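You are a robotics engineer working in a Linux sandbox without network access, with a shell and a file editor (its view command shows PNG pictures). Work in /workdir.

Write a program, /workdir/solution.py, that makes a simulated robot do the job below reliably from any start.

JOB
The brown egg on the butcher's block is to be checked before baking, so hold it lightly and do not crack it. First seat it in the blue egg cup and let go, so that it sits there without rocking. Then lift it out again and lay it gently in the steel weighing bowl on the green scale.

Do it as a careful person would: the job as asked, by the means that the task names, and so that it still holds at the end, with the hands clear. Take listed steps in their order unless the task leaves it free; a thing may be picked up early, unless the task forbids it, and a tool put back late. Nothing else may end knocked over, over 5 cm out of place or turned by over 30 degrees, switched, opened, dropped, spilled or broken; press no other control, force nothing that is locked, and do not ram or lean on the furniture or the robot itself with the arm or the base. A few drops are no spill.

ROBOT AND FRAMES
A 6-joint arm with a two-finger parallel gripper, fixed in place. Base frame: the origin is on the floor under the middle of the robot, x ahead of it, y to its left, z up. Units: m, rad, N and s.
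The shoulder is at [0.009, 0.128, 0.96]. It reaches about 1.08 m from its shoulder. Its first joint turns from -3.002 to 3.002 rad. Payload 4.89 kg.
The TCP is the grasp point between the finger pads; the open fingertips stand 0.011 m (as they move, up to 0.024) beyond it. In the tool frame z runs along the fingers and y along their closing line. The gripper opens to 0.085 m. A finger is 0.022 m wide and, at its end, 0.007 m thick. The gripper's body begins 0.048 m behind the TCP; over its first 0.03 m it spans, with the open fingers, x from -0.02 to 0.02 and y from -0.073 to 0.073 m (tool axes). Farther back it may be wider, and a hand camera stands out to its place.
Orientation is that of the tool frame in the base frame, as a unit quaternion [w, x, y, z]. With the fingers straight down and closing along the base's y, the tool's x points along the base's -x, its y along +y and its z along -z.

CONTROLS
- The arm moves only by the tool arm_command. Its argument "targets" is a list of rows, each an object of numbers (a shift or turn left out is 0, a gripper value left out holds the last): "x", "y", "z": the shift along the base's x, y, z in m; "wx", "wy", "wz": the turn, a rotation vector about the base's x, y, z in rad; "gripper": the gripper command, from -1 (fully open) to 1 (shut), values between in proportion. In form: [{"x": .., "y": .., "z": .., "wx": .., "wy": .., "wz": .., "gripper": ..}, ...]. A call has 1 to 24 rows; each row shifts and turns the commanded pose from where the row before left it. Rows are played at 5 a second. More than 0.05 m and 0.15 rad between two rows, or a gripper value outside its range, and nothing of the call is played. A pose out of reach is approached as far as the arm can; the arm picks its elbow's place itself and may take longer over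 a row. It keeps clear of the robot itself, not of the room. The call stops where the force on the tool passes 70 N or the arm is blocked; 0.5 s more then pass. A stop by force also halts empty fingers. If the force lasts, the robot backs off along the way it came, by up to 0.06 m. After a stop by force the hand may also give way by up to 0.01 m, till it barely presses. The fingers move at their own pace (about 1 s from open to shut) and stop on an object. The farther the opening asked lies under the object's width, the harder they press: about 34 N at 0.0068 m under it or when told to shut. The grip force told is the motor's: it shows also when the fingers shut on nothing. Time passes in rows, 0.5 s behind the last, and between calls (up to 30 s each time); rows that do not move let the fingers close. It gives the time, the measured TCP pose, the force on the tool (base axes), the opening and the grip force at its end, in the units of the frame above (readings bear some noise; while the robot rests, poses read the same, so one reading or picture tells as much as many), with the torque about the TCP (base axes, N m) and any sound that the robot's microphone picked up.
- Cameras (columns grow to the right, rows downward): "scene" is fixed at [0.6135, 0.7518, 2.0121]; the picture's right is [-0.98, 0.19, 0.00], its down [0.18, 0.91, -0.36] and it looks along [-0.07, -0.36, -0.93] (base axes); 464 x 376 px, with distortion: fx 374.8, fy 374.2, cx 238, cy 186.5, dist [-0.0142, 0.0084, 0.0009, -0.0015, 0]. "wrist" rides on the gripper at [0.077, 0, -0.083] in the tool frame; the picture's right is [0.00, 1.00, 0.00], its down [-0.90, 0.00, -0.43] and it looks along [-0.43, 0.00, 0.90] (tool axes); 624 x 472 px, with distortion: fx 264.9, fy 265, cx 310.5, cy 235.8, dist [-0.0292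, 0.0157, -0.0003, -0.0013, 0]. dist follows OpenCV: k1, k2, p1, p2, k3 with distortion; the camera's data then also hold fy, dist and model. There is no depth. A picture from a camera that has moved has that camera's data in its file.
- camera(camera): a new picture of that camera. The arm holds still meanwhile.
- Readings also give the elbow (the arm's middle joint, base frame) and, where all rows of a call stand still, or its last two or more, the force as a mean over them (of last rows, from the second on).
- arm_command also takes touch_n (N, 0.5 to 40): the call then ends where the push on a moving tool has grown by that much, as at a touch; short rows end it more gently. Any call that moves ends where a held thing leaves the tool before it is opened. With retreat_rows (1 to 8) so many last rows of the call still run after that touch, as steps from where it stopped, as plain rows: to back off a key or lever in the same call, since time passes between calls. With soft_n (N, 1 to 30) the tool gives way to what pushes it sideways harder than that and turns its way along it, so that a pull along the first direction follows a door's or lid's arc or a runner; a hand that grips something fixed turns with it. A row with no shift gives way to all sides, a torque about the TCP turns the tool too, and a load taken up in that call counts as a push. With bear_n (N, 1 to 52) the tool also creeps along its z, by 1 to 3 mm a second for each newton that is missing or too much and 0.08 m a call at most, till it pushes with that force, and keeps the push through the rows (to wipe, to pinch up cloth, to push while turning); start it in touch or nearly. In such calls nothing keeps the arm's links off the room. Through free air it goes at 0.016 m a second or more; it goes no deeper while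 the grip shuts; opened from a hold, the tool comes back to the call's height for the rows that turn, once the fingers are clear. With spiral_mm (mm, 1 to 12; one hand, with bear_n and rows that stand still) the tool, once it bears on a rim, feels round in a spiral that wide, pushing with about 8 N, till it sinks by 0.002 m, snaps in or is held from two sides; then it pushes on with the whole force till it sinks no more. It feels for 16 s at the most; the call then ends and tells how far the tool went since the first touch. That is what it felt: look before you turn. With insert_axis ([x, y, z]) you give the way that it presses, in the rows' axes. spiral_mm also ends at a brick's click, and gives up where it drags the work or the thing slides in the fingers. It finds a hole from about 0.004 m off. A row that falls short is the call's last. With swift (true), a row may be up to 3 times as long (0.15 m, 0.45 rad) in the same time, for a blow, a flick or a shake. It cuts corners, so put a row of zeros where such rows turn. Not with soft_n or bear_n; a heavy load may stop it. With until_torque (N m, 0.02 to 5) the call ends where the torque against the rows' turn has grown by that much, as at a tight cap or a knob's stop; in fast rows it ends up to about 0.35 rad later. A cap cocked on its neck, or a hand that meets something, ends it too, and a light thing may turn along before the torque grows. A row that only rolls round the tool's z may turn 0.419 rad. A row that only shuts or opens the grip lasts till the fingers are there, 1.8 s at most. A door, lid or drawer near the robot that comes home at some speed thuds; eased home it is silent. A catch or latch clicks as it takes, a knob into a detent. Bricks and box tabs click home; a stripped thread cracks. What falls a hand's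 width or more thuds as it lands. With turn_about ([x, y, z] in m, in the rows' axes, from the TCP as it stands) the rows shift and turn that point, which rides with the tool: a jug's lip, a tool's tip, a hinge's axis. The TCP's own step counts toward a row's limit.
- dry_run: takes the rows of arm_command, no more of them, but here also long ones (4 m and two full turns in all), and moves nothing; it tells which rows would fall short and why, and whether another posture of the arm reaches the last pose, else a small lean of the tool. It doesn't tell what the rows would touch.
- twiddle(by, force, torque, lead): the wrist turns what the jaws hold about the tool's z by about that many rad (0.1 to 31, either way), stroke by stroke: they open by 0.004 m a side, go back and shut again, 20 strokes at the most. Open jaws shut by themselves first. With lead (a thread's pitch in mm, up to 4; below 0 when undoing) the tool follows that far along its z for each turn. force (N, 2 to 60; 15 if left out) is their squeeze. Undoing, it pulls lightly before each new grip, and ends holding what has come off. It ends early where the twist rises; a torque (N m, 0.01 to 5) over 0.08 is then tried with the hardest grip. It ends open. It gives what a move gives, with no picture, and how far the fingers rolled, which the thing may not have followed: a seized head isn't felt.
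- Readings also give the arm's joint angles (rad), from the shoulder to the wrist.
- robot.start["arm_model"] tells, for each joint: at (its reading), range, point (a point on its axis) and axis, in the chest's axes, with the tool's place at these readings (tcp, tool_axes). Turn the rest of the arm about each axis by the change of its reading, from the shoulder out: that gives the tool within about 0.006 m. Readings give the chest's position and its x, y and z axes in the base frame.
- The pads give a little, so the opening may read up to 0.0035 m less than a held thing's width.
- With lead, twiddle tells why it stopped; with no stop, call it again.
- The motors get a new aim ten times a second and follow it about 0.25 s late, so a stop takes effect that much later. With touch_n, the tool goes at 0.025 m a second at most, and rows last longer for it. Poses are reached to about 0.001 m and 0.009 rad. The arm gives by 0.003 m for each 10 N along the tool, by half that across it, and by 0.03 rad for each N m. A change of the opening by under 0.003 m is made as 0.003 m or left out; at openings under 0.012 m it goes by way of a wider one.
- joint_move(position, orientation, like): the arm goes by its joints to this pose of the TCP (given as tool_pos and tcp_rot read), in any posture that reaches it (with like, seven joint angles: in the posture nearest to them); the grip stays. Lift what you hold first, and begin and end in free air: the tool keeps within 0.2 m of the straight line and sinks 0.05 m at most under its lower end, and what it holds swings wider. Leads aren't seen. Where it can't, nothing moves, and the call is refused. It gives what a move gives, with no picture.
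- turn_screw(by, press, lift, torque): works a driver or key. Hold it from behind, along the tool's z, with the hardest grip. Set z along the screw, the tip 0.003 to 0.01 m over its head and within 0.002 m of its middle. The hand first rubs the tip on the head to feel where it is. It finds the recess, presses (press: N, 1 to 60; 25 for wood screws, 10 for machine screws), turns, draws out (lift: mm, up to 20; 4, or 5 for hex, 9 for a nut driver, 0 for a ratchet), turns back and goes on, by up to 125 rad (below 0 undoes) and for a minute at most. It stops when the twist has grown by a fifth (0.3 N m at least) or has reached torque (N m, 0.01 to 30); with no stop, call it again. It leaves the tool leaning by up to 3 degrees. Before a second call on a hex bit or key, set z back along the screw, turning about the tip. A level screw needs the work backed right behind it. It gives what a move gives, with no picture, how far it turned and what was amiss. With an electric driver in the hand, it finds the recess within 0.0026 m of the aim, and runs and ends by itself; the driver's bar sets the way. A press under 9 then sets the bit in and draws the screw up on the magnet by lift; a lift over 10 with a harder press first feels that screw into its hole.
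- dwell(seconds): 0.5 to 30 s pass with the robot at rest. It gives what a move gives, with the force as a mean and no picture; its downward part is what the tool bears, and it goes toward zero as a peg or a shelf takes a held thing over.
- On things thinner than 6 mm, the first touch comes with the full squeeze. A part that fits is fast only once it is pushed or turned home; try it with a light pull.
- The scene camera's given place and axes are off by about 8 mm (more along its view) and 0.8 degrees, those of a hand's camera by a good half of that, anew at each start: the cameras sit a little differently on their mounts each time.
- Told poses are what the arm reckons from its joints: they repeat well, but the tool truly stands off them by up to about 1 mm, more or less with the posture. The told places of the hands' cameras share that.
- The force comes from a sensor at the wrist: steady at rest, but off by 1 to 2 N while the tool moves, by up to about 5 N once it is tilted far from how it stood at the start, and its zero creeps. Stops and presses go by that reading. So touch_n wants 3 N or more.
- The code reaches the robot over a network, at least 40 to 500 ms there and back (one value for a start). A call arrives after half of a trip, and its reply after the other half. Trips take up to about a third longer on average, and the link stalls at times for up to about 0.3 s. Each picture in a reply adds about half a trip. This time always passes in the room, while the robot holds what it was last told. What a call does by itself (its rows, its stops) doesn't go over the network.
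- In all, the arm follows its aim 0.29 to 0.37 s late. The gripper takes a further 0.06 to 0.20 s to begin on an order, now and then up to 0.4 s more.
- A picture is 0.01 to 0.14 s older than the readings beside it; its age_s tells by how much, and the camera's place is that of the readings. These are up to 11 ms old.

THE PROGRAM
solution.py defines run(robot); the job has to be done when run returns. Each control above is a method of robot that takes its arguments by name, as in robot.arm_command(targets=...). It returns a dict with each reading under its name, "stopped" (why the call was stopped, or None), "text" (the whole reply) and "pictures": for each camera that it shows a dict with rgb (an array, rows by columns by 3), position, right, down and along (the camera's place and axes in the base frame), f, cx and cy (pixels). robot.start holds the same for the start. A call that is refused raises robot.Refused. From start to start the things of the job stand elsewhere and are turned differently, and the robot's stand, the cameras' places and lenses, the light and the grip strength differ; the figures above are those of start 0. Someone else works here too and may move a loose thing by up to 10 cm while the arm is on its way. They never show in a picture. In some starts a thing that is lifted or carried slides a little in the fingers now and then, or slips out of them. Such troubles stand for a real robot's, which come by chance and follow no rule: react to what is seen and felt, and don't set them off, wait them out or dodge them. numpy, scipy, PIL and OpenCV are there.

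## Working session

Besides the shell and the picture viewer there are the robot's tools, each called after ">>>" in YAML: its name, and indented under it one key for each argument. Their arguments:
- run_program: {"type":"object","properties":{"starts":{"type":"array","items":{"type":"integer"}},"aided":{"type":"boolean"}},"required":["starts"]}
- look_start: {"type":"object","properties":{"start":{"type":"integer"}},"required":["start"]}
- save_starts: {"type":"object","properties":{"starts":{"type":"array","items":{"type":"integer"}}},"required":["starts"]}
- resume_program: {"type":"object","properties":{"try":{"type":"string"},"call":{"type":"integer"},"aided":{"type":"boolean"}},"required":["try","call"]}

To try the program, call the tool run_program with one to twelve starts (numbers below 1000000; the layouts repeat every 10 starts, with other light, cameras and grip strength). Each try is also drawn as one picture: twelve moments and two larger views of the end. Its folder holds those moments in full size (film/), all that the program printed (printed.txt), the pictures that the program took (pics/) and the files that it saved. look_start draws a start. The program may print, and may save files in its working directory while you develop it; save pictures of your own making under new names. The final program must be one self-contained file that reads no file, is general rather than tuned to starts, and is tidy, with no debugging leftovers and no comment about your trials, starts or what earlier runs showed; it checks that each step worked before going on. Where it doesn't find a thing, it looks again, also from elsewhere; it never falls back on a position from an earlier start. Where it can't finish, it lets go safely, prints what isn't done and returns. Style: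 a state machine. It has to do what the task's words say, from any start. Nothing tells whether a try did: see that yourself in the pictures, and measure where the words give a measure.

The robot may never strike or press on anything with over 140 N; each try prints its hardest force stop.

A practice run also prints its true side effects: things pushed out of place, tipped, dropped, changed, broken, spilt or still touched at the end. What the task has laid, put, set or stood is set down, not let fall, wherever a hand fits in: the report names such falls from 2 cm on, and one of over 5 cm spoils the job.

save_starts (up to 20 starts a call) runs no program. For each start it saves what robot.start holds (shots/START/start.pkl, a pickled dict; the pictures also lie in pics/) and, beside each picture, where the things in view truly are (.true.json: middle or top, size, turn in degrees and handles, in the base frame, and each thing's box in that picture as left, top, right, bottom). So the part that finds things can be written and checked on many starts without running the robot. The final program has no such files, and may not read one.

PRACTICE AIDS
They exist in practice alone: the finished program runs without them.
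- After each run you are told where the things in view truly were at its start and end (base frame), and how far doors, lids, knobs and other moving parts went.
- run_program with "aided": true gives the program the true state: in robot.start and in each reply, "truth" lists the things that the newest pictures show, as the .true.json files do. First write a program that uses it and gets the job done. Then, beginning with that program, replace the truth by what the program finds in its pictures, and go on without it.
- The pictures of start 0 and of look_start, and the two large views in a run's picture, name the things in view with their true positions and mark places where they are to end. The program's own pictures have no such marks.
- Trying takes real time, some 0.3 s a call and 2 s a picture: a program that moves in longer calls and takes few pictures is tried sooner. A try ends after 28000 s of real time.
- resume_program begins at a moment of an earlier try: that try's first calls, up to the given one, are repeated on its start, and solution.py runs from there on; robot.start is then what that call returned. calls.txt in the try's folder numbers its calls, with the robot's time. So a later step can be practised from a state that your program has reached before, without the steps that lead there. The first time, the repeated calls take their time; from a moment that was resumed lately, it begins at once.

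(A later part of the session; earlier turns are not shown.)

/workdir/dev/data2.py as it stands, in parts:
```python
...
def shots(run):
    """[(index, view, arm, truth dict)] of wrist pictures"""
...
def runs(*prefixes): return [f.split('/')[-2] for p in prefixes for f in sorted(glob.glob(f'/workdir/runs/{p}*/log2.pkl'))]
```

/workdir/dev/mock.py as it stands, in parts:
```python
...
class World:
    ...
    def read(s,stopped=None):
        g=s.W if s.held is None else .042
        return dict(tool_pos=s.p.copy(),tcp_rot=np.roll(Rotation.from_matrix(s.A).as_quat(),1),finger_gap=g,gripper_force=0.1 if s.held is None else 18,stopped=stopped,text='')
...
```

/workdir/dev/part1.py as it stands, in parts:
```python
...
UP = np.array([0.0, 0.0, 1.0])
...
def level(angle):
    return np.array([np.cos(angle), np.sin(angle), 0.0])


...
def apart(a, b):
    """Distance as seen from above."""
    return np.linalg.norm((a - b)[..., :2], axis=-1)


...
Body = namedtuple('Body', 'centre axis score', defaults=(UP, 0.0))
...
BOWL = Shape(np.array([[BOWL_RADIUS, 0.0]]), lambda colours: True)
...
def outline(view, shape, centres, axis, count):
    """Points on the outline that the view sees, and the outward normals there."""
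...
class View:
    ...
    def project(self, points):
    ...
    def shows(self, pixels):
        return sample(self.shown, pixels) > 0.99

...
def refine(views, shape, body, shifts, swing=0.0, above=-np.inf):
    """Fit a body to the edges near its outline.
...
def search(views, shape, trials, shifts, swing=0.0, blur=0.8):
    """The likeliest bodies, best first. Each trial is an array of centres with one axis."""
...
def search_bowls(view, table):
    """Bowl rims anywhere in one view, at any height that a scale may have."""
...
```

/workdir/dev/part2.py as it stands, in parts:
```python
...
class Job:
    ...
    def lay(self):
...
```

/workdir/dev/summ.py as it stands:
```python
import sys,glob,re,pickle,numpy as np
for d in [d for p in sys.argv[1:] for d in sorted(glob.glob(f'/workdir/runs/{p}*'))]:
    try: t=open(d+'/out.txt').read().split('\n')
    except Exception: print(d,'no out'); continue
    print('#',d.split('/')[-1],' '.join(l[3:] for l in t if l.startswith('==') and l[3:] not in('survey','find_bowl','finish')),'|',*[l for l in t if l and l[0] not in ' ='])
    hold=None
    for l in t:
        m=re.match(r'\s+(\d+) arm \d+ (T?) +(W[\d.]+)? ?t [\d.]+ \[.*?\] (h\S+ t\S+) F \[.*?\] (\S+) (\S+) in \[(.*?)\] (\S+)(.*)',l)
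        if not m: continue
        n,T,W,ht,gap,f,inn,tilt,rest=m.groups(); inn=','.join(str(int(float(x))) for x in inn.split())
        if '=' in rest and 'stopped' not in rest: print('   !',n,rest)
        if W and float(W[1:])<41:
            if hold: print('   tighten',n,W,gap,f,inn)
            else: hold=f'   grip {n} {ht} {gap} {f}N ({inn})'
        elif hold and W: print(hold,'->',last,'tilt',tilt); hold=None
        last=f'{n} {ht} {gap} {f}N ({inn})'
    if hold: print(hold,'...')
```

>>> run_program:
  starts: [1200,31411,5502,77003,804,90015,4416,250007,618,999999]
  aided: true

```text
start 1200: the program ran to its end; ended at 145 s after 84 calls; force stops 0; side effects: none; picture: runs/014_start1200/film.png
truly, at the start (base frame, m): egg middle [0.939, 0.489, 0.948], turned -144.0 degrees; egg cup middle [0.655, 0.414, 0.944], turned 136.0 degrees; scale bowl top [0.425, 0.715, 1.14], turned 98.0 degrees; dark green cloth middle [0.42, 0.439, 0.961], its own corners [[0.483, 0.322, 0.923], [0.526, 0.534, 0.975], [0.378, 0.564, 0.943], [0.32, 0.354, 0.926]], 84% lying open
truly, at the end (base frame, m): egg middle [0.428, 0.712, 1.16], turned 170.0 degrees; egg cup middle [0.654, 0.415, 0.944], turned 137.0 degrees; scale bowl top [0.425, 0.715, 1.14], turned 98.0 degrees; egg cup middle [0.85, 0.383, 0.944], turned 90.0 degrees
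truly, parts that move: scale needle turns from -80 (shut) to 420 (open) degrees: 0 at the start, 0 to 0 on the way, 0 at the end; group lock lever turns from 0 (shut) to 80 (open) degrees: 0.3 at the start, 0.3 to 0.3 on the way, 0.3 at the end; espresso mode dial turns from 0 (shut) to 120 (open) degrees: 0 at the start, 0 to 0 on the way, 0 at the end; steam valve turns from 0 (shut) to 120 (open) degrees: 0 at the start, 0 to 0 on the way, 0 at the end; espresso machine drip tray slides from 0 (shut) to 90 (open) mm: 0 at the start, 0 to 0 on the way, 0 at the end; processor whisk turns from 0 (shut) to 360 (open) degrees: 0 at the start, 0 to 0 on the way, 0 at the end; food processor dial turns from 0 (shut) to 120 (open) degrees: 0 at the start, 0 to 0 on the way, 0 at the end

start 31411: the program ran to its end; ended at 143 s after 79 calls; force stops 0; side effects: none; picture: runs/014_start31411/film.png
truly, at the start (base frame, m): egg middle [0.602, 0.223, 0.948], turned -107.0 degrees; egg cup middle [0.648, 0.34, 0.944], turned 153.0 degrees; scale bowl top [0.375, 0.715, 1.14], turned 98.0 degrees
truly, at the end (base frame, m): egg middle [0.371, 0.709, 1.159], turned 1.0 degrees; egg cup middle [0.648, 0.341, 0.944], turned 153.0 degrees; scale bowl top [0.375, 0.715, 1.14], turned 98.0 degrees; egg cup middle [0.741, 0.27, 0.944], turned 90.0 degrees
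truly, parts that move: group lock lever turns from 0 (shut) to 80 (open) degrees: 0.3 at the start, 0.3 to 0.3 on the way, 0.3 at the end; espresso mode dial turns from 0 (shut) to 120 (open) degrees: 0 at the start, 0 to 0 on the way, 0 at the end; processor whisk turns from 0 (shut) to 360 (open) degrees: 0 at the start, 0 to 0 on the way, 0 at the end; food processor dial turns from 0 (shut) to 120 (open) degrees: 0 at the start, 0 to 0 on the way, 0 at the end

start 5502: the program ran to its end; ended at 171 s after 82 calls; force stops 0; side effects: none; picture: runs/014_start5502/film.png
truly, at the start (base frame, m): egg middle [0.692, 0.492, 0.948], turned -84.0 degrees; egg cup middle [0.574, 0.183, 0.944], turned 39.0 degrees; scale bowl top [0.425, 0.615, 1.14], turned 98.0 degrees; dark green cloth middle [0.42, 0.339, 0.961], its own corners [[0.483, 0.222, 0.923], [0.526, 0.434, 0.975], [0.378, 0.464, 0.943], [0.32, 0.254, 0.926]], 84% lying open; clear food box lid middle [0.45, 0.385, 0.968], turned 78.0 degrees; steel weighing bowl middle [0.425, 0.615, 1.172], turned 98.0 degrees
truly, at the end (base frame, m): egg middle [0.417, 0.612, 1.159], turned -54.0 degrees; egg cup middle [0.574, 0.183, 0.944], turned 39.0 degrees; scale bowl top [0.425, 0.615, 1.14], turned 98.0 degrees; egg cup middle [0.81, 0.17, 0.944], turned 90.0 degrees; clear food box lid middle [0.45, 0.385, 0.968], turned 78.0 degrees; dark green cloth middle [0.42, 0.339, 0.961], its own corners [[0.483, 0.222, 0.923], [0.526, 0.434, 0.975], [0.378, 0.464, 0.943], [0.32, 0.254, 0.926]], 84% lying open; flapjack middle [0.477, 0.379, 0.937], turned 81.0 degrees
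truly, parts that move: group lock lever turns from 0 (shut) to 80 (open) degrees: 0.3 at the start, 0.3 to 0.3 on the way, 0.3 at the end; espresso mode dial turns from 0 (shut) to 120 (open) degrees: 0 at the start, 0 to 0 on the way, 0 at the end; scale needle turns from -80 (shut) to 420 (open) degrees: 0 at the start, 0 to 0 on the way, 0 at the end; processor whisk turns from 0 (shut) to 360 (open) degrees: 0 at the start, 0 to 0 on the way, 0 at the end; espresso machine drip tray slides from 0 (shut) to 90 (open) mm: 0 at the start, 0 to 0 on the way, 0 at the end

start 77003: the program ran to its end; ended at 176 s after 80 calls; force stops 0; side effects: none; picture: runs/014_start77003/film.png
truly, at the start (base frame, m): egg middle [0.759, 0.323, 0.948], turned -155.0 degrees; egg cup middle [0.684, 0.419, 0.944], turned 78.0 degrees; scale bowl top [0.475, 0.715, 1.14], turned 98.0 degrees
truly, at the end (base frame, m): egg middle [0.476, 0.707, 1.16], turned 124.0 degrees; egg cup middle [0.684, 0.419, 0.944], turned 78.0 degrees; scale bowl top [0.475, 0.715, 1.14], turned 98.0 degrees; egg cup middle [0.9, 0.219, 0.944], turned 90.0 degrees
truly, parts that move: espresso mode dial turns from 0 (shut) to 120 (open) degrees: 0 at the start, 0 to 0 on the way, 0 at the end; group lock lever turns from 0 (shut) to 80 (open) degrees: 0.3 at the start, 0.3 to 0.3 on the way, 0.3 at the end; processor whisk turns from 0 (shut) to 360 (open) degrees: 0 at the start, 0 to 0 on the way, 0 at the end

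start 804: the program ran to its end; ended at 176 s after 81 calls; force stops 0; side effects: none; picture: runs/014_start804/film.png
truly, at the start (base frame, m): egg middle [0.696, 0.301, 0.948], turned -15.0 degrees; egg cup middle [0.745, 0.421, 0.944], turned 82.0 degrees; scale bowl top [0.475, 0.665, 1.14], turned 98.0 degrees; dark green cloth middle [0.47, 0.389, 0.961], its own corners [[0.533, 0.272, 0.923], [0.576, 0.484, 0.975], [0.428, 0.514, 0.943], [0.37, 0.304, 0.926]], 84% lying open; clear food box lid middle [0.5, 0.435, 0.968], turned 78.0 degrees
truly, at the end (base frame, m): egg middle [0.473, 0.661, 1.159], turned -45.0 degrees; egg cup middle [0.744, 0.422, 0.944], turned 81.0 degrees; scale bowl top [0.475, 0.665, 1.14], turned 98.0 degrees; dark green cloth middle [0.47, 0.389, 0.961], its own corners [[0.533, 0.272, 0.923], [0.576, 0.484, 0.975], [0.428, 0.514, 0.943], [0.37, 0.304, 0.926]], 84% lying open; clear food box lid middle [0.5, 0.435, 0.968], turned 78.0 degrees
truly, parts that move: group lock lever turns from 0 (shut) to 80 (open) degrees: 0.3 at the start, 0.3 to 0.3 on the way, 0.3 at the end; espresso mode dial turns from 0 (shut) to 120 (open) degrees: 0 at the start, 0 to 0 on the way, 0 at the end; espresso machine drip tray slides from 0 (shut) to 90 (open) mm: 0 at the start, 0 to 0 on the way, 0 at the end; processor whisk turns from 0 (shut) to 360 (open) degrees: 0 at the start, 0 to 0 on the way, 0 at the end; food processor dial turns from 0 (shut) to 120 (open) degrees: 0 at the start, 0 to 0 on the way, 0 at the end

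start 90015: the program ran to its end; ended at 149 s after 84 calls; force stops 0; side effects: none; picture: runs/014_start90015/film.png
truly, at the start (base frame, m): egg middle [0.88, 0.326, 0.948], turned 124.0 degrees; egg cup middle [0.971, 0.086, 0.944], turned 76.0 degrees; scale bowl top [0.475, 0.665, 1.14], turned 98.0 degrees
truly, at the end (base frame, m): egg middle [0.48, 0.656, 1.16], turned 146.0 degrees; egg cup middle [0.971, 0.086, 0.944], turned 76.0 degrees; scale bowl top [0.475, 0.665, 1.14], turned 98.0 degrees; dark green cloth middle [0.47, 0.389, 0.961], its own corners [[0.533, 0.272, 0.923], [0.576, 0.484, 0.975], [0.428, 0.514, 0.943], [0.37, 0.304, 0.926]], 84% lying open; clear food box lid middle [0.5, 0.435, 0.968], turned 78.0 degrees
truly, parts that move: scale cradle slides from -3 (shut) to 18 (open) mm: 0 at the start, 0 to 0 on the way, 0 at the end; group lock lever turns from 0 (shut) to 80 (open) degrees: 0.3 at the start, 0.3 to 0.3 on the way, 0.3 at the end; espresso mode dial turns from 0 (shut) to 120 (open) degrees: 0 at the start, 0 to 0 on the way, 0 at the end; processor whisk turns from 0 (shut) to 360 (open) degrees: 0 at the start, 0 to 0 on the way, 0 at the end; food processor dial turns from 0 (shut) to 120 (open) degrees: 0 at the start, 0 to 0 on the way, 0 at the end

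start 4416: the program ran to its end; ended at 152 s after 82 calls; force stops 0; side effects: none; picture: runs/014_start4416/film.png
truly, at the start (base frame, m): egg middle [0.741, 0.29, 0.948], turned -38.0 degrees; egg cup middle [0.549, 0.013, 0.944], turned 62.0 degrees; scale bowl top [0.475, 0.665, 1.14], turned 98.0 degrees; dark green cloth middle [0.47, 0.389, 0.961], its own corners [[0.533, 0.272, 0.923], [0.576, 0.484, 0.975], [0.428, 0.514, 0.943], [0.37, 0.304, 0.926]], 84% lying open; clear food box lid middle [0.5, 0.435, 0.968], turned 78.0 degrees
truly, at the end (base frame, m): egg middle [0.47, 0.667, 1.159], turned -51.0 degrees; egg cup middle [0.549, 0.014, 0.944], turned 62.0 degrees; scale bowl top [0.475, 0.665, 1.14], turned 98.0 degrees; dark green cloth middle [0.47, 0.389, 0.961], its own corners [[0.533, 0.272, 0.923], [0.576, 0.484, 0.975], [0.428, 0.514, 0.943], [0.37, 0.304, 0.926]], 84% lying open; clear food box lid middle [0.5, 0.435, 0.968], turned 78.0 degrees; egg cup middle [0.9, 0.095, 0.944], turned 90.0 degrees
truly, parts that move: scale cradle slides from -3 (shut) to 18 (open) mm: 0 at the start, 0 to 0 on the way, 0 at the end; group lock lever turns from 0 (shut) to 80 (open) degrees: 0.3 at the start, 0.3 to 0.3 on the way, 0.3 at the end; processor whisk turns from 0 (shut) to 360 (open) degrees: 0 at the start, 0 to 0 on the way, 0 at the end; food processor dial turns from 0 (shut) to 120 (open) degrees: 0 at the start, 0 to 0 on the way, 0 at the end; espresso mode dial turns from 0 (shut) to 120 (open) degrees: 0 at the start, 0 to 0 on the way, 0 at the end

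start 250007: the program ran to its end; ended at 167 s after 93 calls; force stops 0; side effects: none; picture: runs/014_start250007/film.png
truly, at the start (base frame, m): egg middle [0.646, 0.295, 0.948], turned 112.0 degrees; egg cup middle [0.931, 0.205, 0.944], turned -126.0 degrees; scale bowl top [0.475, 0.665, 1.14], turned 98.0 degrees; dark green cloth middle [0.47, 0.388, 0.961], its own corners [[0.533, 0.272, 0.923], [0.577, 0.484, 0.975], [0.428, 0.513, 0.943], [0.37, 0.304, 0.926]], 84% lying open; clear food box lid middle [0.5, 0.435, 0.968], turned 78.0 degrees; steel weighing bowl middle [0.475, 0.665, 1.172], turned 98.0 degrees
truly, at the end (base frame, m): egg middle [0.463, 0.66, 1.16], turned 5.0 degrees; egg cup middle [0.931, 0.205, 0.944], turned -125.0 degrees; scale bowl top [0.475, 0.665, 1.14], turned 98.0 degrees; dark green cloth middle [0.47, 0.388, 0.961], its own corners [[0.533, 0.272, 0.923], [0.577, 0.484, 0.975], [0.428, 0.513, 0.943], [0.37, 0.304, 0.926]], 84% lying open; clear food box lid middle [0.5, 0.435, 0.968], turned 78.0 degrees
truly, parts that move: scale cradle slides from -3 (shut) to 18 (open) mm: 0 at the start, 0 to 0 on the way, 0 at the end; group lock lever turns from 0 (shut) to 80 (open) degrees: 0.3 at the start, 0.3 to 0.3 on the way, 0.3 at the end; espresso mode dial turns from 0 (shut) to 120 (open) degrees: 0 at the start, 0 to 0 on the way, 0 at the end; processor whisk turns from 0 (shut) to 360 (open) degrees: 0 at the start, 0 to 0 on the way, 0 at the end; food processor dial turns from 0 (shut) to 120 (open) degrees: 0 at the start, 0 to 0 on the way, 0 at the end

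start 618: the program ran to its end; ended at 144 s after 82 calls; force stops 0; side effects: none; picture: runs/014_start618/film.png
truly, at the start (base frame, m): egg middle [0.861, 0.406, 0.948], turned 80.0 degrees; egg cup middle [0.622, 0.302, 0.944], turned 149.0 degrees; scale bowl top [0.425, 0.665, 1.14], turned 98.0 degrees
truly, at the end (base frame, m): egg middle [0.408, 0.66, 1.159], turned -178.0 degrees; egg cup middle [0.622, 0.302, 0.944], turned 148.0 degrees; scale bowl top [0.425, 0.665, 1.14], turned 98.0 degrees; egg cup middle [0.85, 0.156, 0.944], turned 90.0 degrees; flapjack middle [0.466, 0.375, 0.937], turned 75.0 degrees
truly, parts that move: scale needle turns from -80 (shut) to 420 (open) degrees: 0 at the start, 0 to 0 on the way, 0 at the end; group lock lever turns from 0 (shut) to 80 (open) degrees: 0.3 at the start, 0.3 to 0.3 on the way, 0.3 at the end; processor whisk turns from 0 (shut) to 360 (open) degrees: 0 at the start, 0 to 0 on the way, 0 at the end; espresso mode dial turns from 0 (shut) to 120 (open) degrees: 0 at the start, 0 to 0 on the way, 0 at the end; espresso machine drip tray slides from 0 (shut) to 90 (open) mm: 0 at the start, 0 to 0 on the way, 0 at the end; steam valve turns from 0 (shut) to 120 (open) degrees: 0 at the start, 0 to 0 on the way, 0 at the end; food processor dial turns from 0 (shut) to 120 (open) degrees: 0 at the start, 0 to 0 on the way, 0 at the end

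start 999999: the program ran to its end; ended at 160 s after 83 calls; force stops 0; side effects: none; picture: runs/014_start999999/film.png
truly, at the start (base frame, m): egg middle [0.783, 0.471, 0.948], turned -25.0 degrees; egg cup middle [0.713, 0.094, 0.944], turned 31.0 degrees; scale bowl top [0.425, 0.665, 1.14], turned 98.0 degrees
truly, at the end (base frame, m): egg middle [0.423, 0.66, 1.159], turned -17.0 degrees; egg cup middle [0.712, 0.095, 0.944], turned 31.0 degrees; scale bowl top [0.425, 0.665, 1.14], turned 98.0 degrees; egg cup middle [0.734, 0.22, 0.944], turned 90.0 degrees
truly, parts that move: scale needle turns from -80 (shut) to 420 (open) degrees: 0 at the start, 0 to 0 on the way, 0 at the end; group lock lever turns from 0 (shut) to 80 (open) degrees: 0.3 at the start, 0.3 to 0.3 on the way, 0.3 at the end; espresso mode dial turns from 0 (shut) to 120 (open) degrees: 0 at the start, 0 to 0 on the way, 0 at the end; espresso machine drip tray slides from 0 (shut) to 90 (open) mm: 0 at the start, 0 to 0 on the way, 0 at the end; processor whisk turns from 0 (shut) to 360 (open) degrees: 0 at the start, 0 to 0 on the way, 0 at the end; food processor dial turns from 0 (shut) to 120 (open) degrees: 0 at the start, 0 to 0 on the way, 0 at the end
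```

```bash
cd /workdir/dev; python3 summ.py 014; grep -h " > " ../runs/014_*/out.txt | grep -E "check_seat|find_egg|find_cup|find_bowl| lay " | cut -c1-230 | head -60
```

```text
# 014_start1200 find_cup find_egg pick_up sight_cup seat check_seat pick_up lay check_bowl | Done: the egg sat still in the blue cup and now lies in the weighing bowl. OFFSET [  3.  -3. -48.]
   grip 31 h41 t40 0.0427 19.3N (-2,-1,14) -> 45 h46 t40 0.0425 17.9N (-4,0,13) tilt 5
   grip 64 h47 t-0 0.0425 18.7N (-1,0,11) -> 74 h75 t40 0.042 18.3N (-2,-1,10) tilt 97
# 014_start250007 find_cup find_egg pick_up sight_cup seat check_seat pick_up lay check_bowl | Done: the egg sat still in the blue cup and now lies in the weighing bowl. OFFSET [-12.  -5. -48.]
   grip 32 h39 t-15 0.0412 17.4N (1,0,11) -> 50 h165 t-15 0.0409 17.5N (1,1,12) tilt 5
   tighten 79 W36.0 0.0403 21.5 1,-1,15
   grip 71 h26 t15 0.0415 17.3N (0,0,14) -> 83 h70 t40 0.0403 21.6N (1,-1,15) tilt 36
# 014_start31411 find_cup find_egg pick_up sight_cup seat check_seat pick_up lay check_bowl | Done: the egg sat still in the blue cup and now lies in the weighing bowl. OFFSET [ -4.  -6. -49.]
   grip 31 h35 t-0 0.042 20.2N (-1,1,10) -> 42 h42 t0 0.042 20.0N (0,0,10) tilt 2
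   grip 60 h42 t0 0.042 20.2N (-1,1,11) -> 70 h78 t40 0.042 20.3N (-2,1,11) tilt 105
# 014_start4416 find_cup find_egg pick_up sight_cup seat check_seat pick_up lay check_bowl | Done: the egg sat still in the blue cup and now lies in the weighing bowl. OFFSET [ -5.   2. -49.]
   grip 31 h35 t0 0.0416 17.9N (-1,0,10) -> 44 h14 t0 0.0416 17.6N (-1,0,10) tilt 2
   grip 62 h14 t0 0.0416 17.8N (-1,0,10) -> 72 h70 t40 0.0416 17.7N (-1,-1,11) tilt 98
# 014_start5502 find_cup find_egg pick_up sight_cup seat check_seat pick_up lay check_bowl | Done: the egg sat still in the blue cup and now lies in the weighing bowl. OFFSET [ -8.  -3. -49.]
   grip 31 h50 t-0 0.0421 17.4N (1,0,9) -> 44 h31 t-0 0.0421 17.9N (1,0,8) tilt 6
   grip 62 h31 t-0 0.0421 17.7N (0,0,11) -> 72 h71 t40 0.0421 17.1N (0,-1,11) tilt 105
# 014_start618 find_cup find_egg pick_up sight_cup seat check_seat pick_up lay check_bowl | Done: the egg sat still in the blue cup and now lies in the weighing bowl. OFFSET [-17.  -5. -49.]
   grip 31 h39 t15 0.0424 17.6N (-1,0,13) -> 44 h40 t15 0.0421 16.9N (-2,0,13) tilt 2
   grip 63 h40 t-0 0.0421 17.4N (0,1,11) -> 72 h73 t40 0.0421 17.2N (0,0,11) tilt 93
# 014_start77003 find_cup find_egg pick_up sight_cup seat check_seat pick_up lay check_bowl | Done: the egg sat still in the blue cup and now lies in the weighing bowl. OFFSET [  1.  -8. -48.]
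   grip 32 h36 t0 0.0424 17.5N (-2,0,10) -> 43 h46 t-0 0.0424 17.8N (-1,0,9) tilt 2
   grip 61 h46 t-0 0.0424 18.1N (-2,0,11) -> 70 h72 t40 0.0424 17.6N (0,0,11) tilt 100
# 014_start804 find_cup find_egg pick_up sight_cup seat check_seat pick_up lay check_bowl | Done: the egg sat still in the blue cup and now lies in the weighing bowl. OFFSET [ -2.  -4. -49.]
   grip 32 h37 t-0 0.0418 5.3N (0,-1,10) -> 43 h43 t-0 0.0418 5.6N (0,-2,9) tilt 3
   grip 61 h43 t0 0.0418 21.3N (-2,-1,12) -> 72 h70 t40 0.0418 21.3N (-1,-1,11) tilt 98
# 014_start90015 find_cup find_egg pick_up sight_cup seat check_seat pick_up lay check_bowl | Done: the egg sat still in the blue cup and now lies in the weighing bowl. OFFSET [  5.  -9. -48.]
   grip 32 h34 t20 0.0428 18.1N (-1,0,12) -> 44 h18 t20 0.0428 18.3N (-1,-1,12) tilt 2
   grip 62 h17 t20 0.0428 15.9N (-1,-1,13) -> 74 h70 t40 0.0428 16.0N (-1,0,13) tilt 87
# 014_start999999 find_cup find_egg pick_up sight_cup seat check_seat pick_up lay check_bowl | Done: the egg sat still in the blue cup and now lies in the weighing bowl. OFFSET [ -2.  -5. -49.]
   grip 31 h45 t5 0.0417 5.1N (-1,0,12) -> 44 h20 t5 0.0417 5.9N (-1,1,11) tilt 2
   grip 63 h20 t0 0.0417 5.9N (-1,0,12) -> 73 h73 t40 0.0417 6.4N (-2,0,12) tilt 93
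 > find_bowl table 0.9201 None None bowl[[-1.7 -0.6  0.4] sc0.79 lean0] held None true egg [0.939 0.489 0.948] 0
 > find_cup table 0.9192 None cup[[-0.   0.8 -1.3] sc0.94 lean0]  held None true egg [0.939 0.489 0.948] 0
 > find_egg table 0.9191 egg[[ 0.2  0.4 -0.4] sc0.80 lean2] cup[[-0.   0.8 -1.3] sc0.94 lean0]  held None true egg [0.939 0.489 0.948] 0
 > check_seat table 0.9191 egg[[ 1.1  0.2 -0.9] sc0.89 lean3] cup[[ 1.1  0.2 -0.9] sc0.00 lean0]  held [-3.6 -0.  14. ] true egg [0.655 0.414 0.98 ] 5
 > lay table 0.9191 egg[[ 2.5 22.3  4.2] sc0.00 lean42] cup[[ 2.1 -0.8 -0.9] sc0.00 lean0] bowl[[-0.   0.5 -1.1] sc0.72 lean0] held [-0.4  0.2 12.1] true egg [0.428 0.712 1.16 ] 93
 > find_bowl table 0.9195 None None bowl[[-0.4 -1.4 -1.6] sc0.76 lean0] held None true egg [0.646 0.295 0.948] 0
 > find_cup table 0.9178 None cup[[-0.4 -1.1 -2.6] sc0.90 lean0]  held None true egg [0.646 0.295 0.948] 0
 > find_egg table 0.9182 egg[[-0.5 -0.4 -1.2] sc0.77 lean3] cup[[-0.4 -1.1 -2.6] sc0.90 lean0]  held None true egg [0.646 0.295 0.948] 0
 > check_seat table 0.9182 egg[[-2.7 -0.7 -0.8] sc0.85 lean6] cup[[-1.7 -0.7 -1.8] sc0.00 lean0]  held [ 2.2 -0.9 12.9] true egg [0.932 0.205 0.979] 5
 > lay table 0.9182 egg[[18.5 26.8  4.7] sc0.00 lean21] cup[[-1.7 -0.7 -1.8] sc0.00 lean0] bowl[[-0.6 -0.8 -1.5] sc0.68 lean0] held [ 0.4 -0.6 17.1] true egg [0.463 0.66  1.16 ] 89
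 > find_bowl table 0.9201 None None bowl[[-1.  -0.   0.1] sc0.82 lean0] held None true egg [0.602 0.223 0.948] 0
 > find_cup table 0.9201 None cup[[-0.7  1.8 -0.1] sc0.93 lean0]  held None true egg [0.602 0.223 0.948] 0
 > find_egg table 0.9197 egg[[-0.1  1.2  0.4] sc0.88 lean5] cup[[-0.7  1.8 -0.1] sc0.93 lean0]  held None true egg [0.602 0.223 0.948] 0
 > check_seat table 0.9197 egg[[ 0.2  1.5 -0.3] sc0.89 lean1] cup[[ 0.2  1.5 -0.3] sc0.00 lean0]  held [-0.3  0.3 11. ] true egg [0.648 0.341 0.98 ] 2
 > lay table 0.9197 egg[[ 7.6 26.4  6.3] sc0.00 lean41] cup[[ 0.2  1.5 -0.3] sc0.00 lean0] bowl[[-1.2  1.2 -0.3] sc0.71 lean0] held [-0.7 -0.8 11.9] true egg [0.371 0.709 1.159] 105
 > find_bowl table 0.9204 None None bowl[[-0.4  0.2 -0.6] sc0.81 lean0] held None true egg [0.741 0.29  0.948] 0
 > find_cup table 0.9194 None cup[[-1.   0.5 -0.6] sc0.96 lean0]  held None true egg [0.741 0.29  0.948] 0
 > find_egg table 0.9194 egg[[-0.3  0.7 -0. ] sc0.80 lean1] cup[[-1.   0.5 -0.6] sc0.96 lean0]  held None true egg [0.741 0.29  0.948] 0
 > check_seat table 0.9194 egg[[-0.2  0.8 -0.6] sc0.91 lean3] cup[[-0.2  0.8 -0.6] sc0.00 lean0]  held [-1.1 -0.7 10.3] true egg [0.549 0.013 0.98 ] 2
 > lay table 0.9194 egg[[11.6 17.5  5.2] sc0.00 lean42] cup[[-0.2 -0.2 -0.6] sc0.00 lean0] bowl[[-0.2  0.3 -0.9] sc0.66 lean0] held [-0.8 -0.3 11.9] true egg [0.47  0.667 1.159] 98
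 > find_bowl table 0.9194 None None bowl[[-0.1 -1.2 -0.6] sc0.82 lean0] held None true egg [0.692 0.492 0.948] 0
 > find_cup table 0.9182 None cup[[-0.5 -0.1 -2.1] sc0.96 lean0]  held None true egg [0.692 0.492 0.948] 0
 > find_egg table 0.9182 egg[[ 0.2  0.2 -1.3] sc0.74 lean2] cup[[-0.5 -0.1 -2.1] sc0.96 lean0]  held None true egg [0.692 0.492 0.948] 0
 > check_seat table 0.9182 egg[[-0.3 -0.3 -0.8] sc0.85 lean4] cup[[-0.3 -0.3 -1.8] sc0.00 lean0]  held [ 0.4 -0.  10.3] true egg [0.574 0.183 0.979] 6
 > lay table 0.9182 egg[[13.6 20.6  3.6] sc0.00 lean42] cup[[-0.3 -0.3 -1.8] sc0.00 lean0] bowl[[-0.3 -0.2 -1.3] sc0.69 lean0] held [-1.5 -0.  12.7] true egg [0.417 0.612 1.159] 105
 > find_bowl table 0.9189 None None bowl[[ 0.2 -0.4 -0.9] sc0.87 lean0] held None true egg [0.861 0.406 0.948] 0
 > find_cup table 0.9195 None cup[[-0.6  0.4 -0.3] sc0.94 lean0]  held None true egg [0.861 0.406 0.948] 0
 > find_egg table 0.9189 egg[[ 0.3  0.6 -0.5] sc0.84 lean4] cup[[-0.6  0.4 -0.3] sc0.94 lean0]  held None true egg [0.861 0.406 0.948] 0
 > check_seat table 0.9189 egg[[ 0.7  0.5 -1.2] sc0.81 lean3] cup[[ 0.7  0.5 -1.1] sc0.00 lean0]  held [-1.4  0.4 14.3] true egg [0.621 0.302 0.98 ] 2
 > lay table 0.9189 egg[[22.5 24.   1.2] sc0.00 lean41] cup[[-0.3  0.5 -1.1] sc0.00 lean0] bowl[[-0.1  0.  -0.6] sc0.72 lean0] held [-3.7  0.1 15.4] true egg [0.408 0.66  1.159] 103
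 > find_bowl table 0.9187 None None bowl[[ 0.9 -1.2 -0.5] sc0.85 lean0] held None true egg [0.759 0.323 0.948] 0
 > find_cup table 0.918 None cup[[ 0.5 -0.2 -2. ] sc0.93 lean0]  held None true egg [0.759 0.323 0.948] 0
 > find_egg table 0.9182 egg[[ 1.   0.  -1.2] sc0.85 lean3] cup[[ 0.5 -0.2 -2. ] sc0.93 lean0]  held None true egg [0.759 0.323 0.948] 0
 > check_seat table 0.9182 egg[[ 0.8  0.4 -0.8] sc0.82 lean4] cup[[ 0.8  0.4 -1.8] sc0.00 lean0]  held [-1.6  0.4 11.1] true egg [0.684 0.419 0.979] 2
 > lay table 0.9182 egg[[ 5.7 25.9  2.7] sc0.00 lean44] cup[[ 0.8  0.4 -1.8] sc0.00 lean0] bowl[[ 0.9 -0.4 -1.3] sc0.70 lean0] held [-1.9  0.5 13.1] true egg [0.476 0.707 1.16 ] 100
 > find_bowl table 0.921 None None bowl[[-1.7 -0.5  0.7] sc0.83 lean0] held None true egg [0.696 0.301 0.948] 0
 > find_cup table 0.9192 None cup[[-0.9  0.9 -0.9] sc0.94 lean0]  held None true egg [0.696 0.301 0.948] 0
 > find_egg table 0.9193 egg[[-0.1  0.4  0.1] sc0.92 lean4] cup[[-0.9  0.9 -0.9] sc0.94 lean0]  held None true egg [0.696 0.301 0.948] 0
 > check_seat table 0.9193 egg[[0.2 1.3 0.2] sc0.78 lean4] cup[[ 1.2  1.3 -0.7] sc0.00 lean0]  held [-1.1 -0.9 11.7] true egg [0.745 0.422 0.979] 3
 > lay table 0.9193 egg[[ 8.9 24.4  5.3] sc0.00 lean37] cup[[ 1.2  1.3 -0.7] sc0.00 lean0] bowl[[-0.6  0.6 -0.6] sc0.72 lean0] held [-1.5 -1.2 12.9] true egg [0.473 0.661 1.159] 98
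 > find_bowl table 0.9185 None None bowl[[-0.  -1.4 -2.3] sc0.78 lean0] held None true egg [0.88  0.326 0.948] 0
 > find_cup table 0.9192 None cup[[-0.2 -1.1 -1.1] sc0.91 lean0]  held None true egg [0.88  0.326 0.948] 0
 > find_egg table 0.9186 egg[[-0.1 -0.3 -0.9] sc0.73 lean0] cup[[-0.2 -1.1 -1.1] sc0.91 lean0]  held None true egg [0.88  0.326 0.948] 0
 > check_seat table 0.9186 egg[[ 0.8 -0.6 -0.4] sc0.83 lean2] cup[[ 0.8 -0.6 -1.4] sc0.00 lean0]  held [-0.2  0.3 12.4] true egg [0.97  0.086 0.979] 2
 > lay table 0.9186 egg[[ 3.2 31.3  5. ] sc0.00 lean21] cup[[-0.2 -0.6 -1.4] sc0.00 lean0] bowl[[-0.  -1.  -1.4] sc0.68 lean0] held [-2.9 -0.  13.9] true egg [0.48  0.656 1.16 ] 87
 > find_bowl table 0.9199 None None bowl[[ 1.2 -0.   0.5] sc0.81 lean0] held None true egg [0.783 0.471 0.948] 0
 > find_cup table 0.9195 None cup[[ 0.2  0.4 -0.7] sc0.96 lean0]  held None true egg [0.783 0.471 0.948] 0
 > find_egg table 0.9197 egg[[0.9 0.7 0.3] sc0.82 lean3] cup[[ 0.2  0.4 -0.7] sc0.96 lean0]  held None true egg [0.783 0.471 0.948] 0
 > check_seat table 0.9197 egg[[ 0.8  1.  -0.3] sc0.83 lean3] cup[[ 0.8  1.  -0.3] sc0.00 lean0]  held [-0.7 -0.5 12.6] true egg [0.713 0.094 0.98 ] 2
 > lay table 0.9197 egg[[ 8.7 23.3  4.3] sc0.00 lean40] cup[[ 1.8 -0.  -0.3] sc0.00 lean0] bowl[[ 1.  -0.2 -0.8] sc0.68 lean0] held [-3.1  0.6 13.7] true egg [0.423 0.66  1.159] 98
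```

View /workdir/runs/014_start250007/film.png

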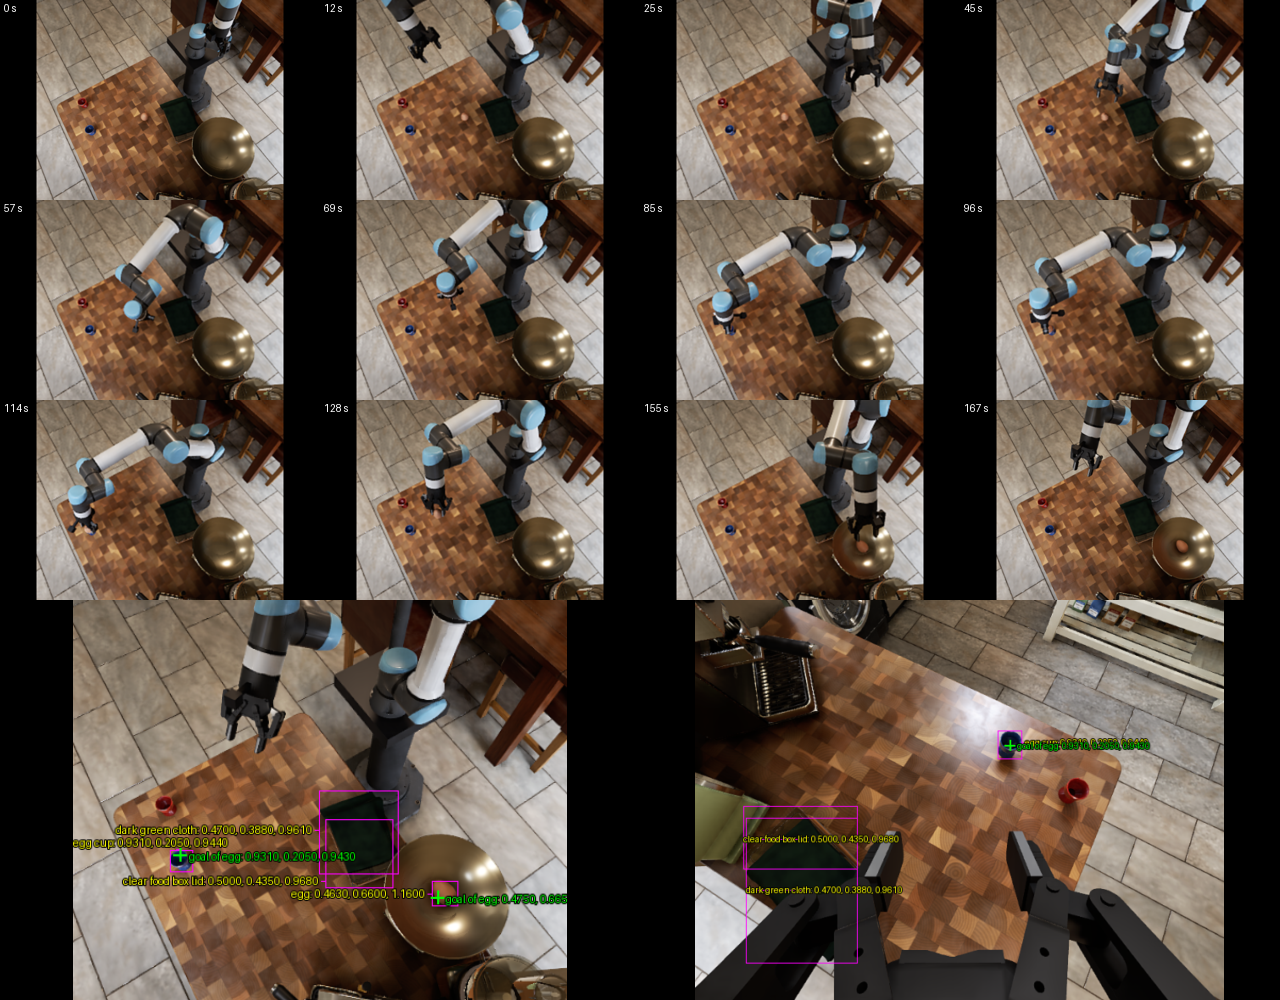

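```bash
cd /workdir/dev; cat data2.py; grep -h " > lay " ../runs/01[1234]_*/out.txt | grep -o "bowl\[.*lean" | grep -o "sc[0-9.]*" | sort | tr '\n' ' '; echo; for s in find_egg find_cup find_bowl; do k=${s#find_}; grep -h " > $s " ../runs/01[1234]_*/out.txt | grep -o "$k\[\[[^]]*\] sc[0-9.]*" | grep -o "sc[0-9.]*" | sort | tr '\n' ' '; echo; done;  grep -h " > watch_egg " ../runs/01[1234]_*/out.txt | grep -o "egg\[\[[^]]*\] sc[0-9.]*" | grep -o "sc[0-9.]*" | sort | head -30| tr '\n' ' '; echo;  grep -h " > measure_hold " ../runs/01[1234]_*/out.txt | grep -o "egg\[\[[^]]*\] sc[0-9.]*" | grep -o "sc[0-9.]*" | sort | uniq -c | tr '\n' ' '
```

```text
import sys,pickle,glob; sys.path.insert(0,'/workdir/dev')
from main import *
np.set_printoptions(suppress=True,linewidth=200)
class FakeArm(Arm):
    def __init__(s,rd): s.reading=rd
class FakeRobot:
    def __init__(s,start): s.start=start
    def camera(s,camera): return s.rep
def shots(run):
    """[(index, view, arm, truth dict)] of wrist pictures"""
    L=pickle.load(open(f'/workdir/runs/{run}/log2.pkl','rb')); rd=L[0][2]; rob=FakeRobot(rd); arm=FakeArm(rd); eye=Eye(rob,arm); out=[]; S={}
    for i,(n,k,rep) in enumerate(L):
        for t in rep.get('truth') or []:
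            if t['name']=='egg': S['egg']=np.array(t['centre']); S['tilt']=t['tilt']
            if t['name']=='scale bowl': S['bowl']=np.array(t['top'])+[0,0,.068]
            if t['name']=='egg cup' and t['yaw']!=90.0: S['cup']=np.array(t['centre'])+[0,0,.024]
        if 'tool_pos' in rep: arm.reading=rep
        if n=='camera' and k['camera']=='wrist':
            rob.rep=rep; out.append((i,eye.look(),FakeArm(arm.reading),dict(S)))
    return out
def runs(*prefixes): return [f.split('/')[-2] for p in prefixes for f in sorted(glob.glob(f'/workdir/runs/{p}*/log2.pkl'))]
sc0.64 sc0.66 sc0.67 sc0.68 sc0.68 sc0.68 sc0.69 sc0.69 sc0.69 sc0.70 sc0.70 sc0.70 sc0.71 sc0.72 sc0.72 sc0.72 sc0.72 sc0.72 sc0.73 sc0.75 sc0.75 sc0.75 sc0.76 
sc0.69 sc0.72 sc0.73 sc0.74 sc0.75 sc0.77 sc0.80 sc0.80 sc0.80 sc0.81 sc0.82 sc0.83 sc0.83 sc0.83 sc0.83 sc0.83 sc0.83 sc0.83 sc0.84 sc0.84 sc0.85 sc0.85 sc0.86 sc0.86 sc0.87 sc0.87 sc0.87 sc0.88 sc0.88 sc0.88 sc0.88 sc0.89 sc0.89 sc0.89 sc0.89 sc0.90 sc0.91 sc0.91 sc0.92 sc0.92 
sc0.00 sc0.00 sc0.00 sc0.00 sc0.00 sc0.00 sc0.00 sc0.88 sc0.89 sc0.90 sc0.90 sc0.90 sc0.91 sc0.91 sc0.91 sc0.93 sc0.93 sc0.93 sc0.94 sc0.94 sc0.94 sc0.94 sc0.94 sc0.95 sc0.95 sc0.95 sc0.95 sc0.96 sc0.96 sc0.96 sc0.97 sc0.97 sc0.97 
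sc0.75 sc0.75 sc0.76 sc0.76 sc0.76 sc0.77 sc0.78 sc0.79 sc0.80 sc0.80 sc0.81 sc0.81 sc0.81 sc0.82 sc0.82 sc0.82 sc0.82 sc0.82 sc0.83 sc0.84 sc0.84 sc0.84 sc0.85 sc0.85 sc0.85 sc0.86 sc0.87 
sc0.57 sc0.59 sc0.59 sc0.60 sc0.61 sc0.62 sc0.62 sc0.72 sc0.73 sc0.73 sc0.74 sc0.76 sc0.76 sc0.76 sc0.77 sc0.77 sc0.77 sc0.77 sc0.78 sc0.78 sc0.78 sc0.78 sc0.78 sc0.78 sc0.78 sc0.78 sc0.79 sc0.79 sc0.79 sc0.79 
     38 sc0.00       1 sc0.64       1 sc0.69       1 sc0.71       1 sc0.75       1 sc0.76       2 sc0.77       4 sc0.78       1 sc0.79       3 sc0.80       5 sc0.82       9 sc0.83       8 sc0.84       2 sc0.85       8 sc0.86       4 sc0.87       5 sc0.88       1 sc0.89       1 sc0.90       2 sc0.91       1 sc0.92       1 sc0.93 
```

```bash
cd /workdir/dev; cat > t_lay.py <<'EOF'
from data2 import *
import re
rng=np.random.default_rng(0)
ims=[]
for run in runs('011','012','014'):
    t=open(f'/workdir/runs/{run}/out.txt').read()
    m=re.search(r'== lay\n(?:.*\n)*?\s+(\d+) pic wrist',t)
    if not m: continue
    i=int(m.group(1)); sh=[s for s in shots(run) if s[0]==i]
    _,v,arm,S=sh[0]
    b=refine([v],BOWL,Body(S['bowl']),np.diag([0.005,0.005,0.003]))
    pts,_=outline(v,BOWL,b.centre,UP,96); px=v.project(pts); shown=v.shows(px[None])[0].mean()
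    false=[]
    for d in (0.02,0.03,0.05,0.1):
        fs=[refine([v],BOWL,Body(b.centre+d*level(a)),np.diag([0.005,0.005,0.003])) for a in np.arange(6)*np.pi/3]
        fs=[f.score for f in fs if apart(f.centre,b.centre)>0.008]
        false.append(max(fs) if fs else -1)
    ss=search_bowls(v,0.92)
    print(run,'true %.2f shown %.2f'%(b.score,shown),'false',np.round(false,2),'search',[(round(s.score,2),round(float(np.linalg.norm(s.centre-b.centre)),3)) for s in ss[:1]+[s for s in ss if np.linalg.norm(s.centre-b.centre)>.01][:1]],flush=True)
    im=v.rgb.copy(); im[v.shown<0.5]//=3
    for p in px: cv2.circle(im,tuple(int(x) for x in p.round()),1,(0,255,0),-1)
    ims.append((b.score,im))
ims.sort(key=lambda x:x[0])
cv2.imwrite('/tmp/lay.png',np.vstack([np.hstack([ims[0][1],ims[1][1]]),np.hstack([ims[2][1],ims[-1][1]])])[...,::-1])
EOF
python3 t_lay.py
```

```text
011_start52 true 0.34 shown 0.65 false [0.2  0.1  0.04 0.1 ] search [(np.float64(0.66), 0.009), (np.float64(0.52), 0.422)]
011_start53 true 0.67 shown 0.65 false [0.18 0.07 0.08 0.1 ] search [(np.float64(0.68), 0.001), (np.float64(0.35), 0.36)]
011_start55 true 0.61 shown 0.65 false [0.14 0.13 0.12 0.1 ] search [(np.float64(0.61), 0.0), (np.float64(0.41), 0.355)]
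012_start60 true 0.69 shown 0.65 false [0.1  0.07 0.09 0.14] search [(np.float64(0.69), 0.0), (np.float64(0.35), 0.363)]
012_start61 true 0.70 shown 0.65 false [0.11 0.11 0.06 0.1 ] search [(np.float64(0.71), 0.0), (np.float64(0.37), 0.407)]
012_start64 true 0.72 shown 0.64 false [0.13 0.11 0.03 0.15] search [(np.float64(0.72), 0.0), (np.float64(0.39), 0.352)]
012_start66 true 0.70 shown 0.64 false [0.08 0.08 0.08 0.14] search [(np.float64(0.71), 0.0), (np.float64(0.4), 0.342)]
012_start67 true 0.68 shown 0.65 false [0.09 0.09 0.09 0.08] search [(np.float64(0.68), 0.0), (np.float64(0.37), 0.349)]
012_start68 true 0.54 shown 0.65 false [0.36 0.09 0.07 0.12] search [(np.float64(0.72), 0.005), (np.float64(0.47), 0.395)]
012_start69 true 0.75 shown 0.65 false [0.05 0.12 0.07 0.12] search [(np.float64(0.75), 0.0), (np.float64(0.49), 0.383)]
014_start1200 true 0.76 shown 0.66 false [0.04 0.06 0.04 0.11] search [(np.float64(0.76), 0.0), (np.float64(0.46), 0.301)]
014_start250007 true 0.63 shown 0.65 false [0.13 0.1  0.04 0.07] search [(np.float64(0.64), 0.0), (np.float64(0.39), 0.358)]
014_start31411 true 0.47 shown 0.67 false [0.32 0.15 0.01 0.09] search [(np.float64(0.75), 0.008), (np.float64(0.52), 0.329)]
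014_start4416 true 0.67 shown 0.66 false [0.2  0.11 0.08 0.06] search [(np.float64(0.67), 0.0), (np.float64(0.4), 0.352)]
014_start5502 true 0.68 shown 0.64 false [0.2  0.05 0.07 0.06] search [(np.float64(0.68), 0.0), (np.float64(0.4), 0.359)]
014_start618 true 0.49 shown 0.64 false [0.09 0.08 0.11 0.14] search [(np.float64(0.69), 0.005), (np.float64(0.53), 0.391)]
014_start77003 true 0.70 shown 0.65 false [0.18 0.14 0.1  0.15] search [(np.float64(0.7), 0.0), (np.float64(0.39), 0.268)]
014_start804 true 0.69 shown 0.65 false [0.18 0.07 0.04 0.12] search [(np.float64(0.69), 0.0), (np.float64(0.44), 0.342)]
014_start90015 true 0.66 shown 0.64 false [0.14 0.1  0.08 0.09] search [(np.float64(0.66), 0.0), (np.float64(0.4), 0.354)]
014_start999999 true 0.70 shown 0.66 false [0.1  0.05 0.05 0.12] search [(np.float64(0.71), 0.0), (np.float64(0.43), 0.339)]
```

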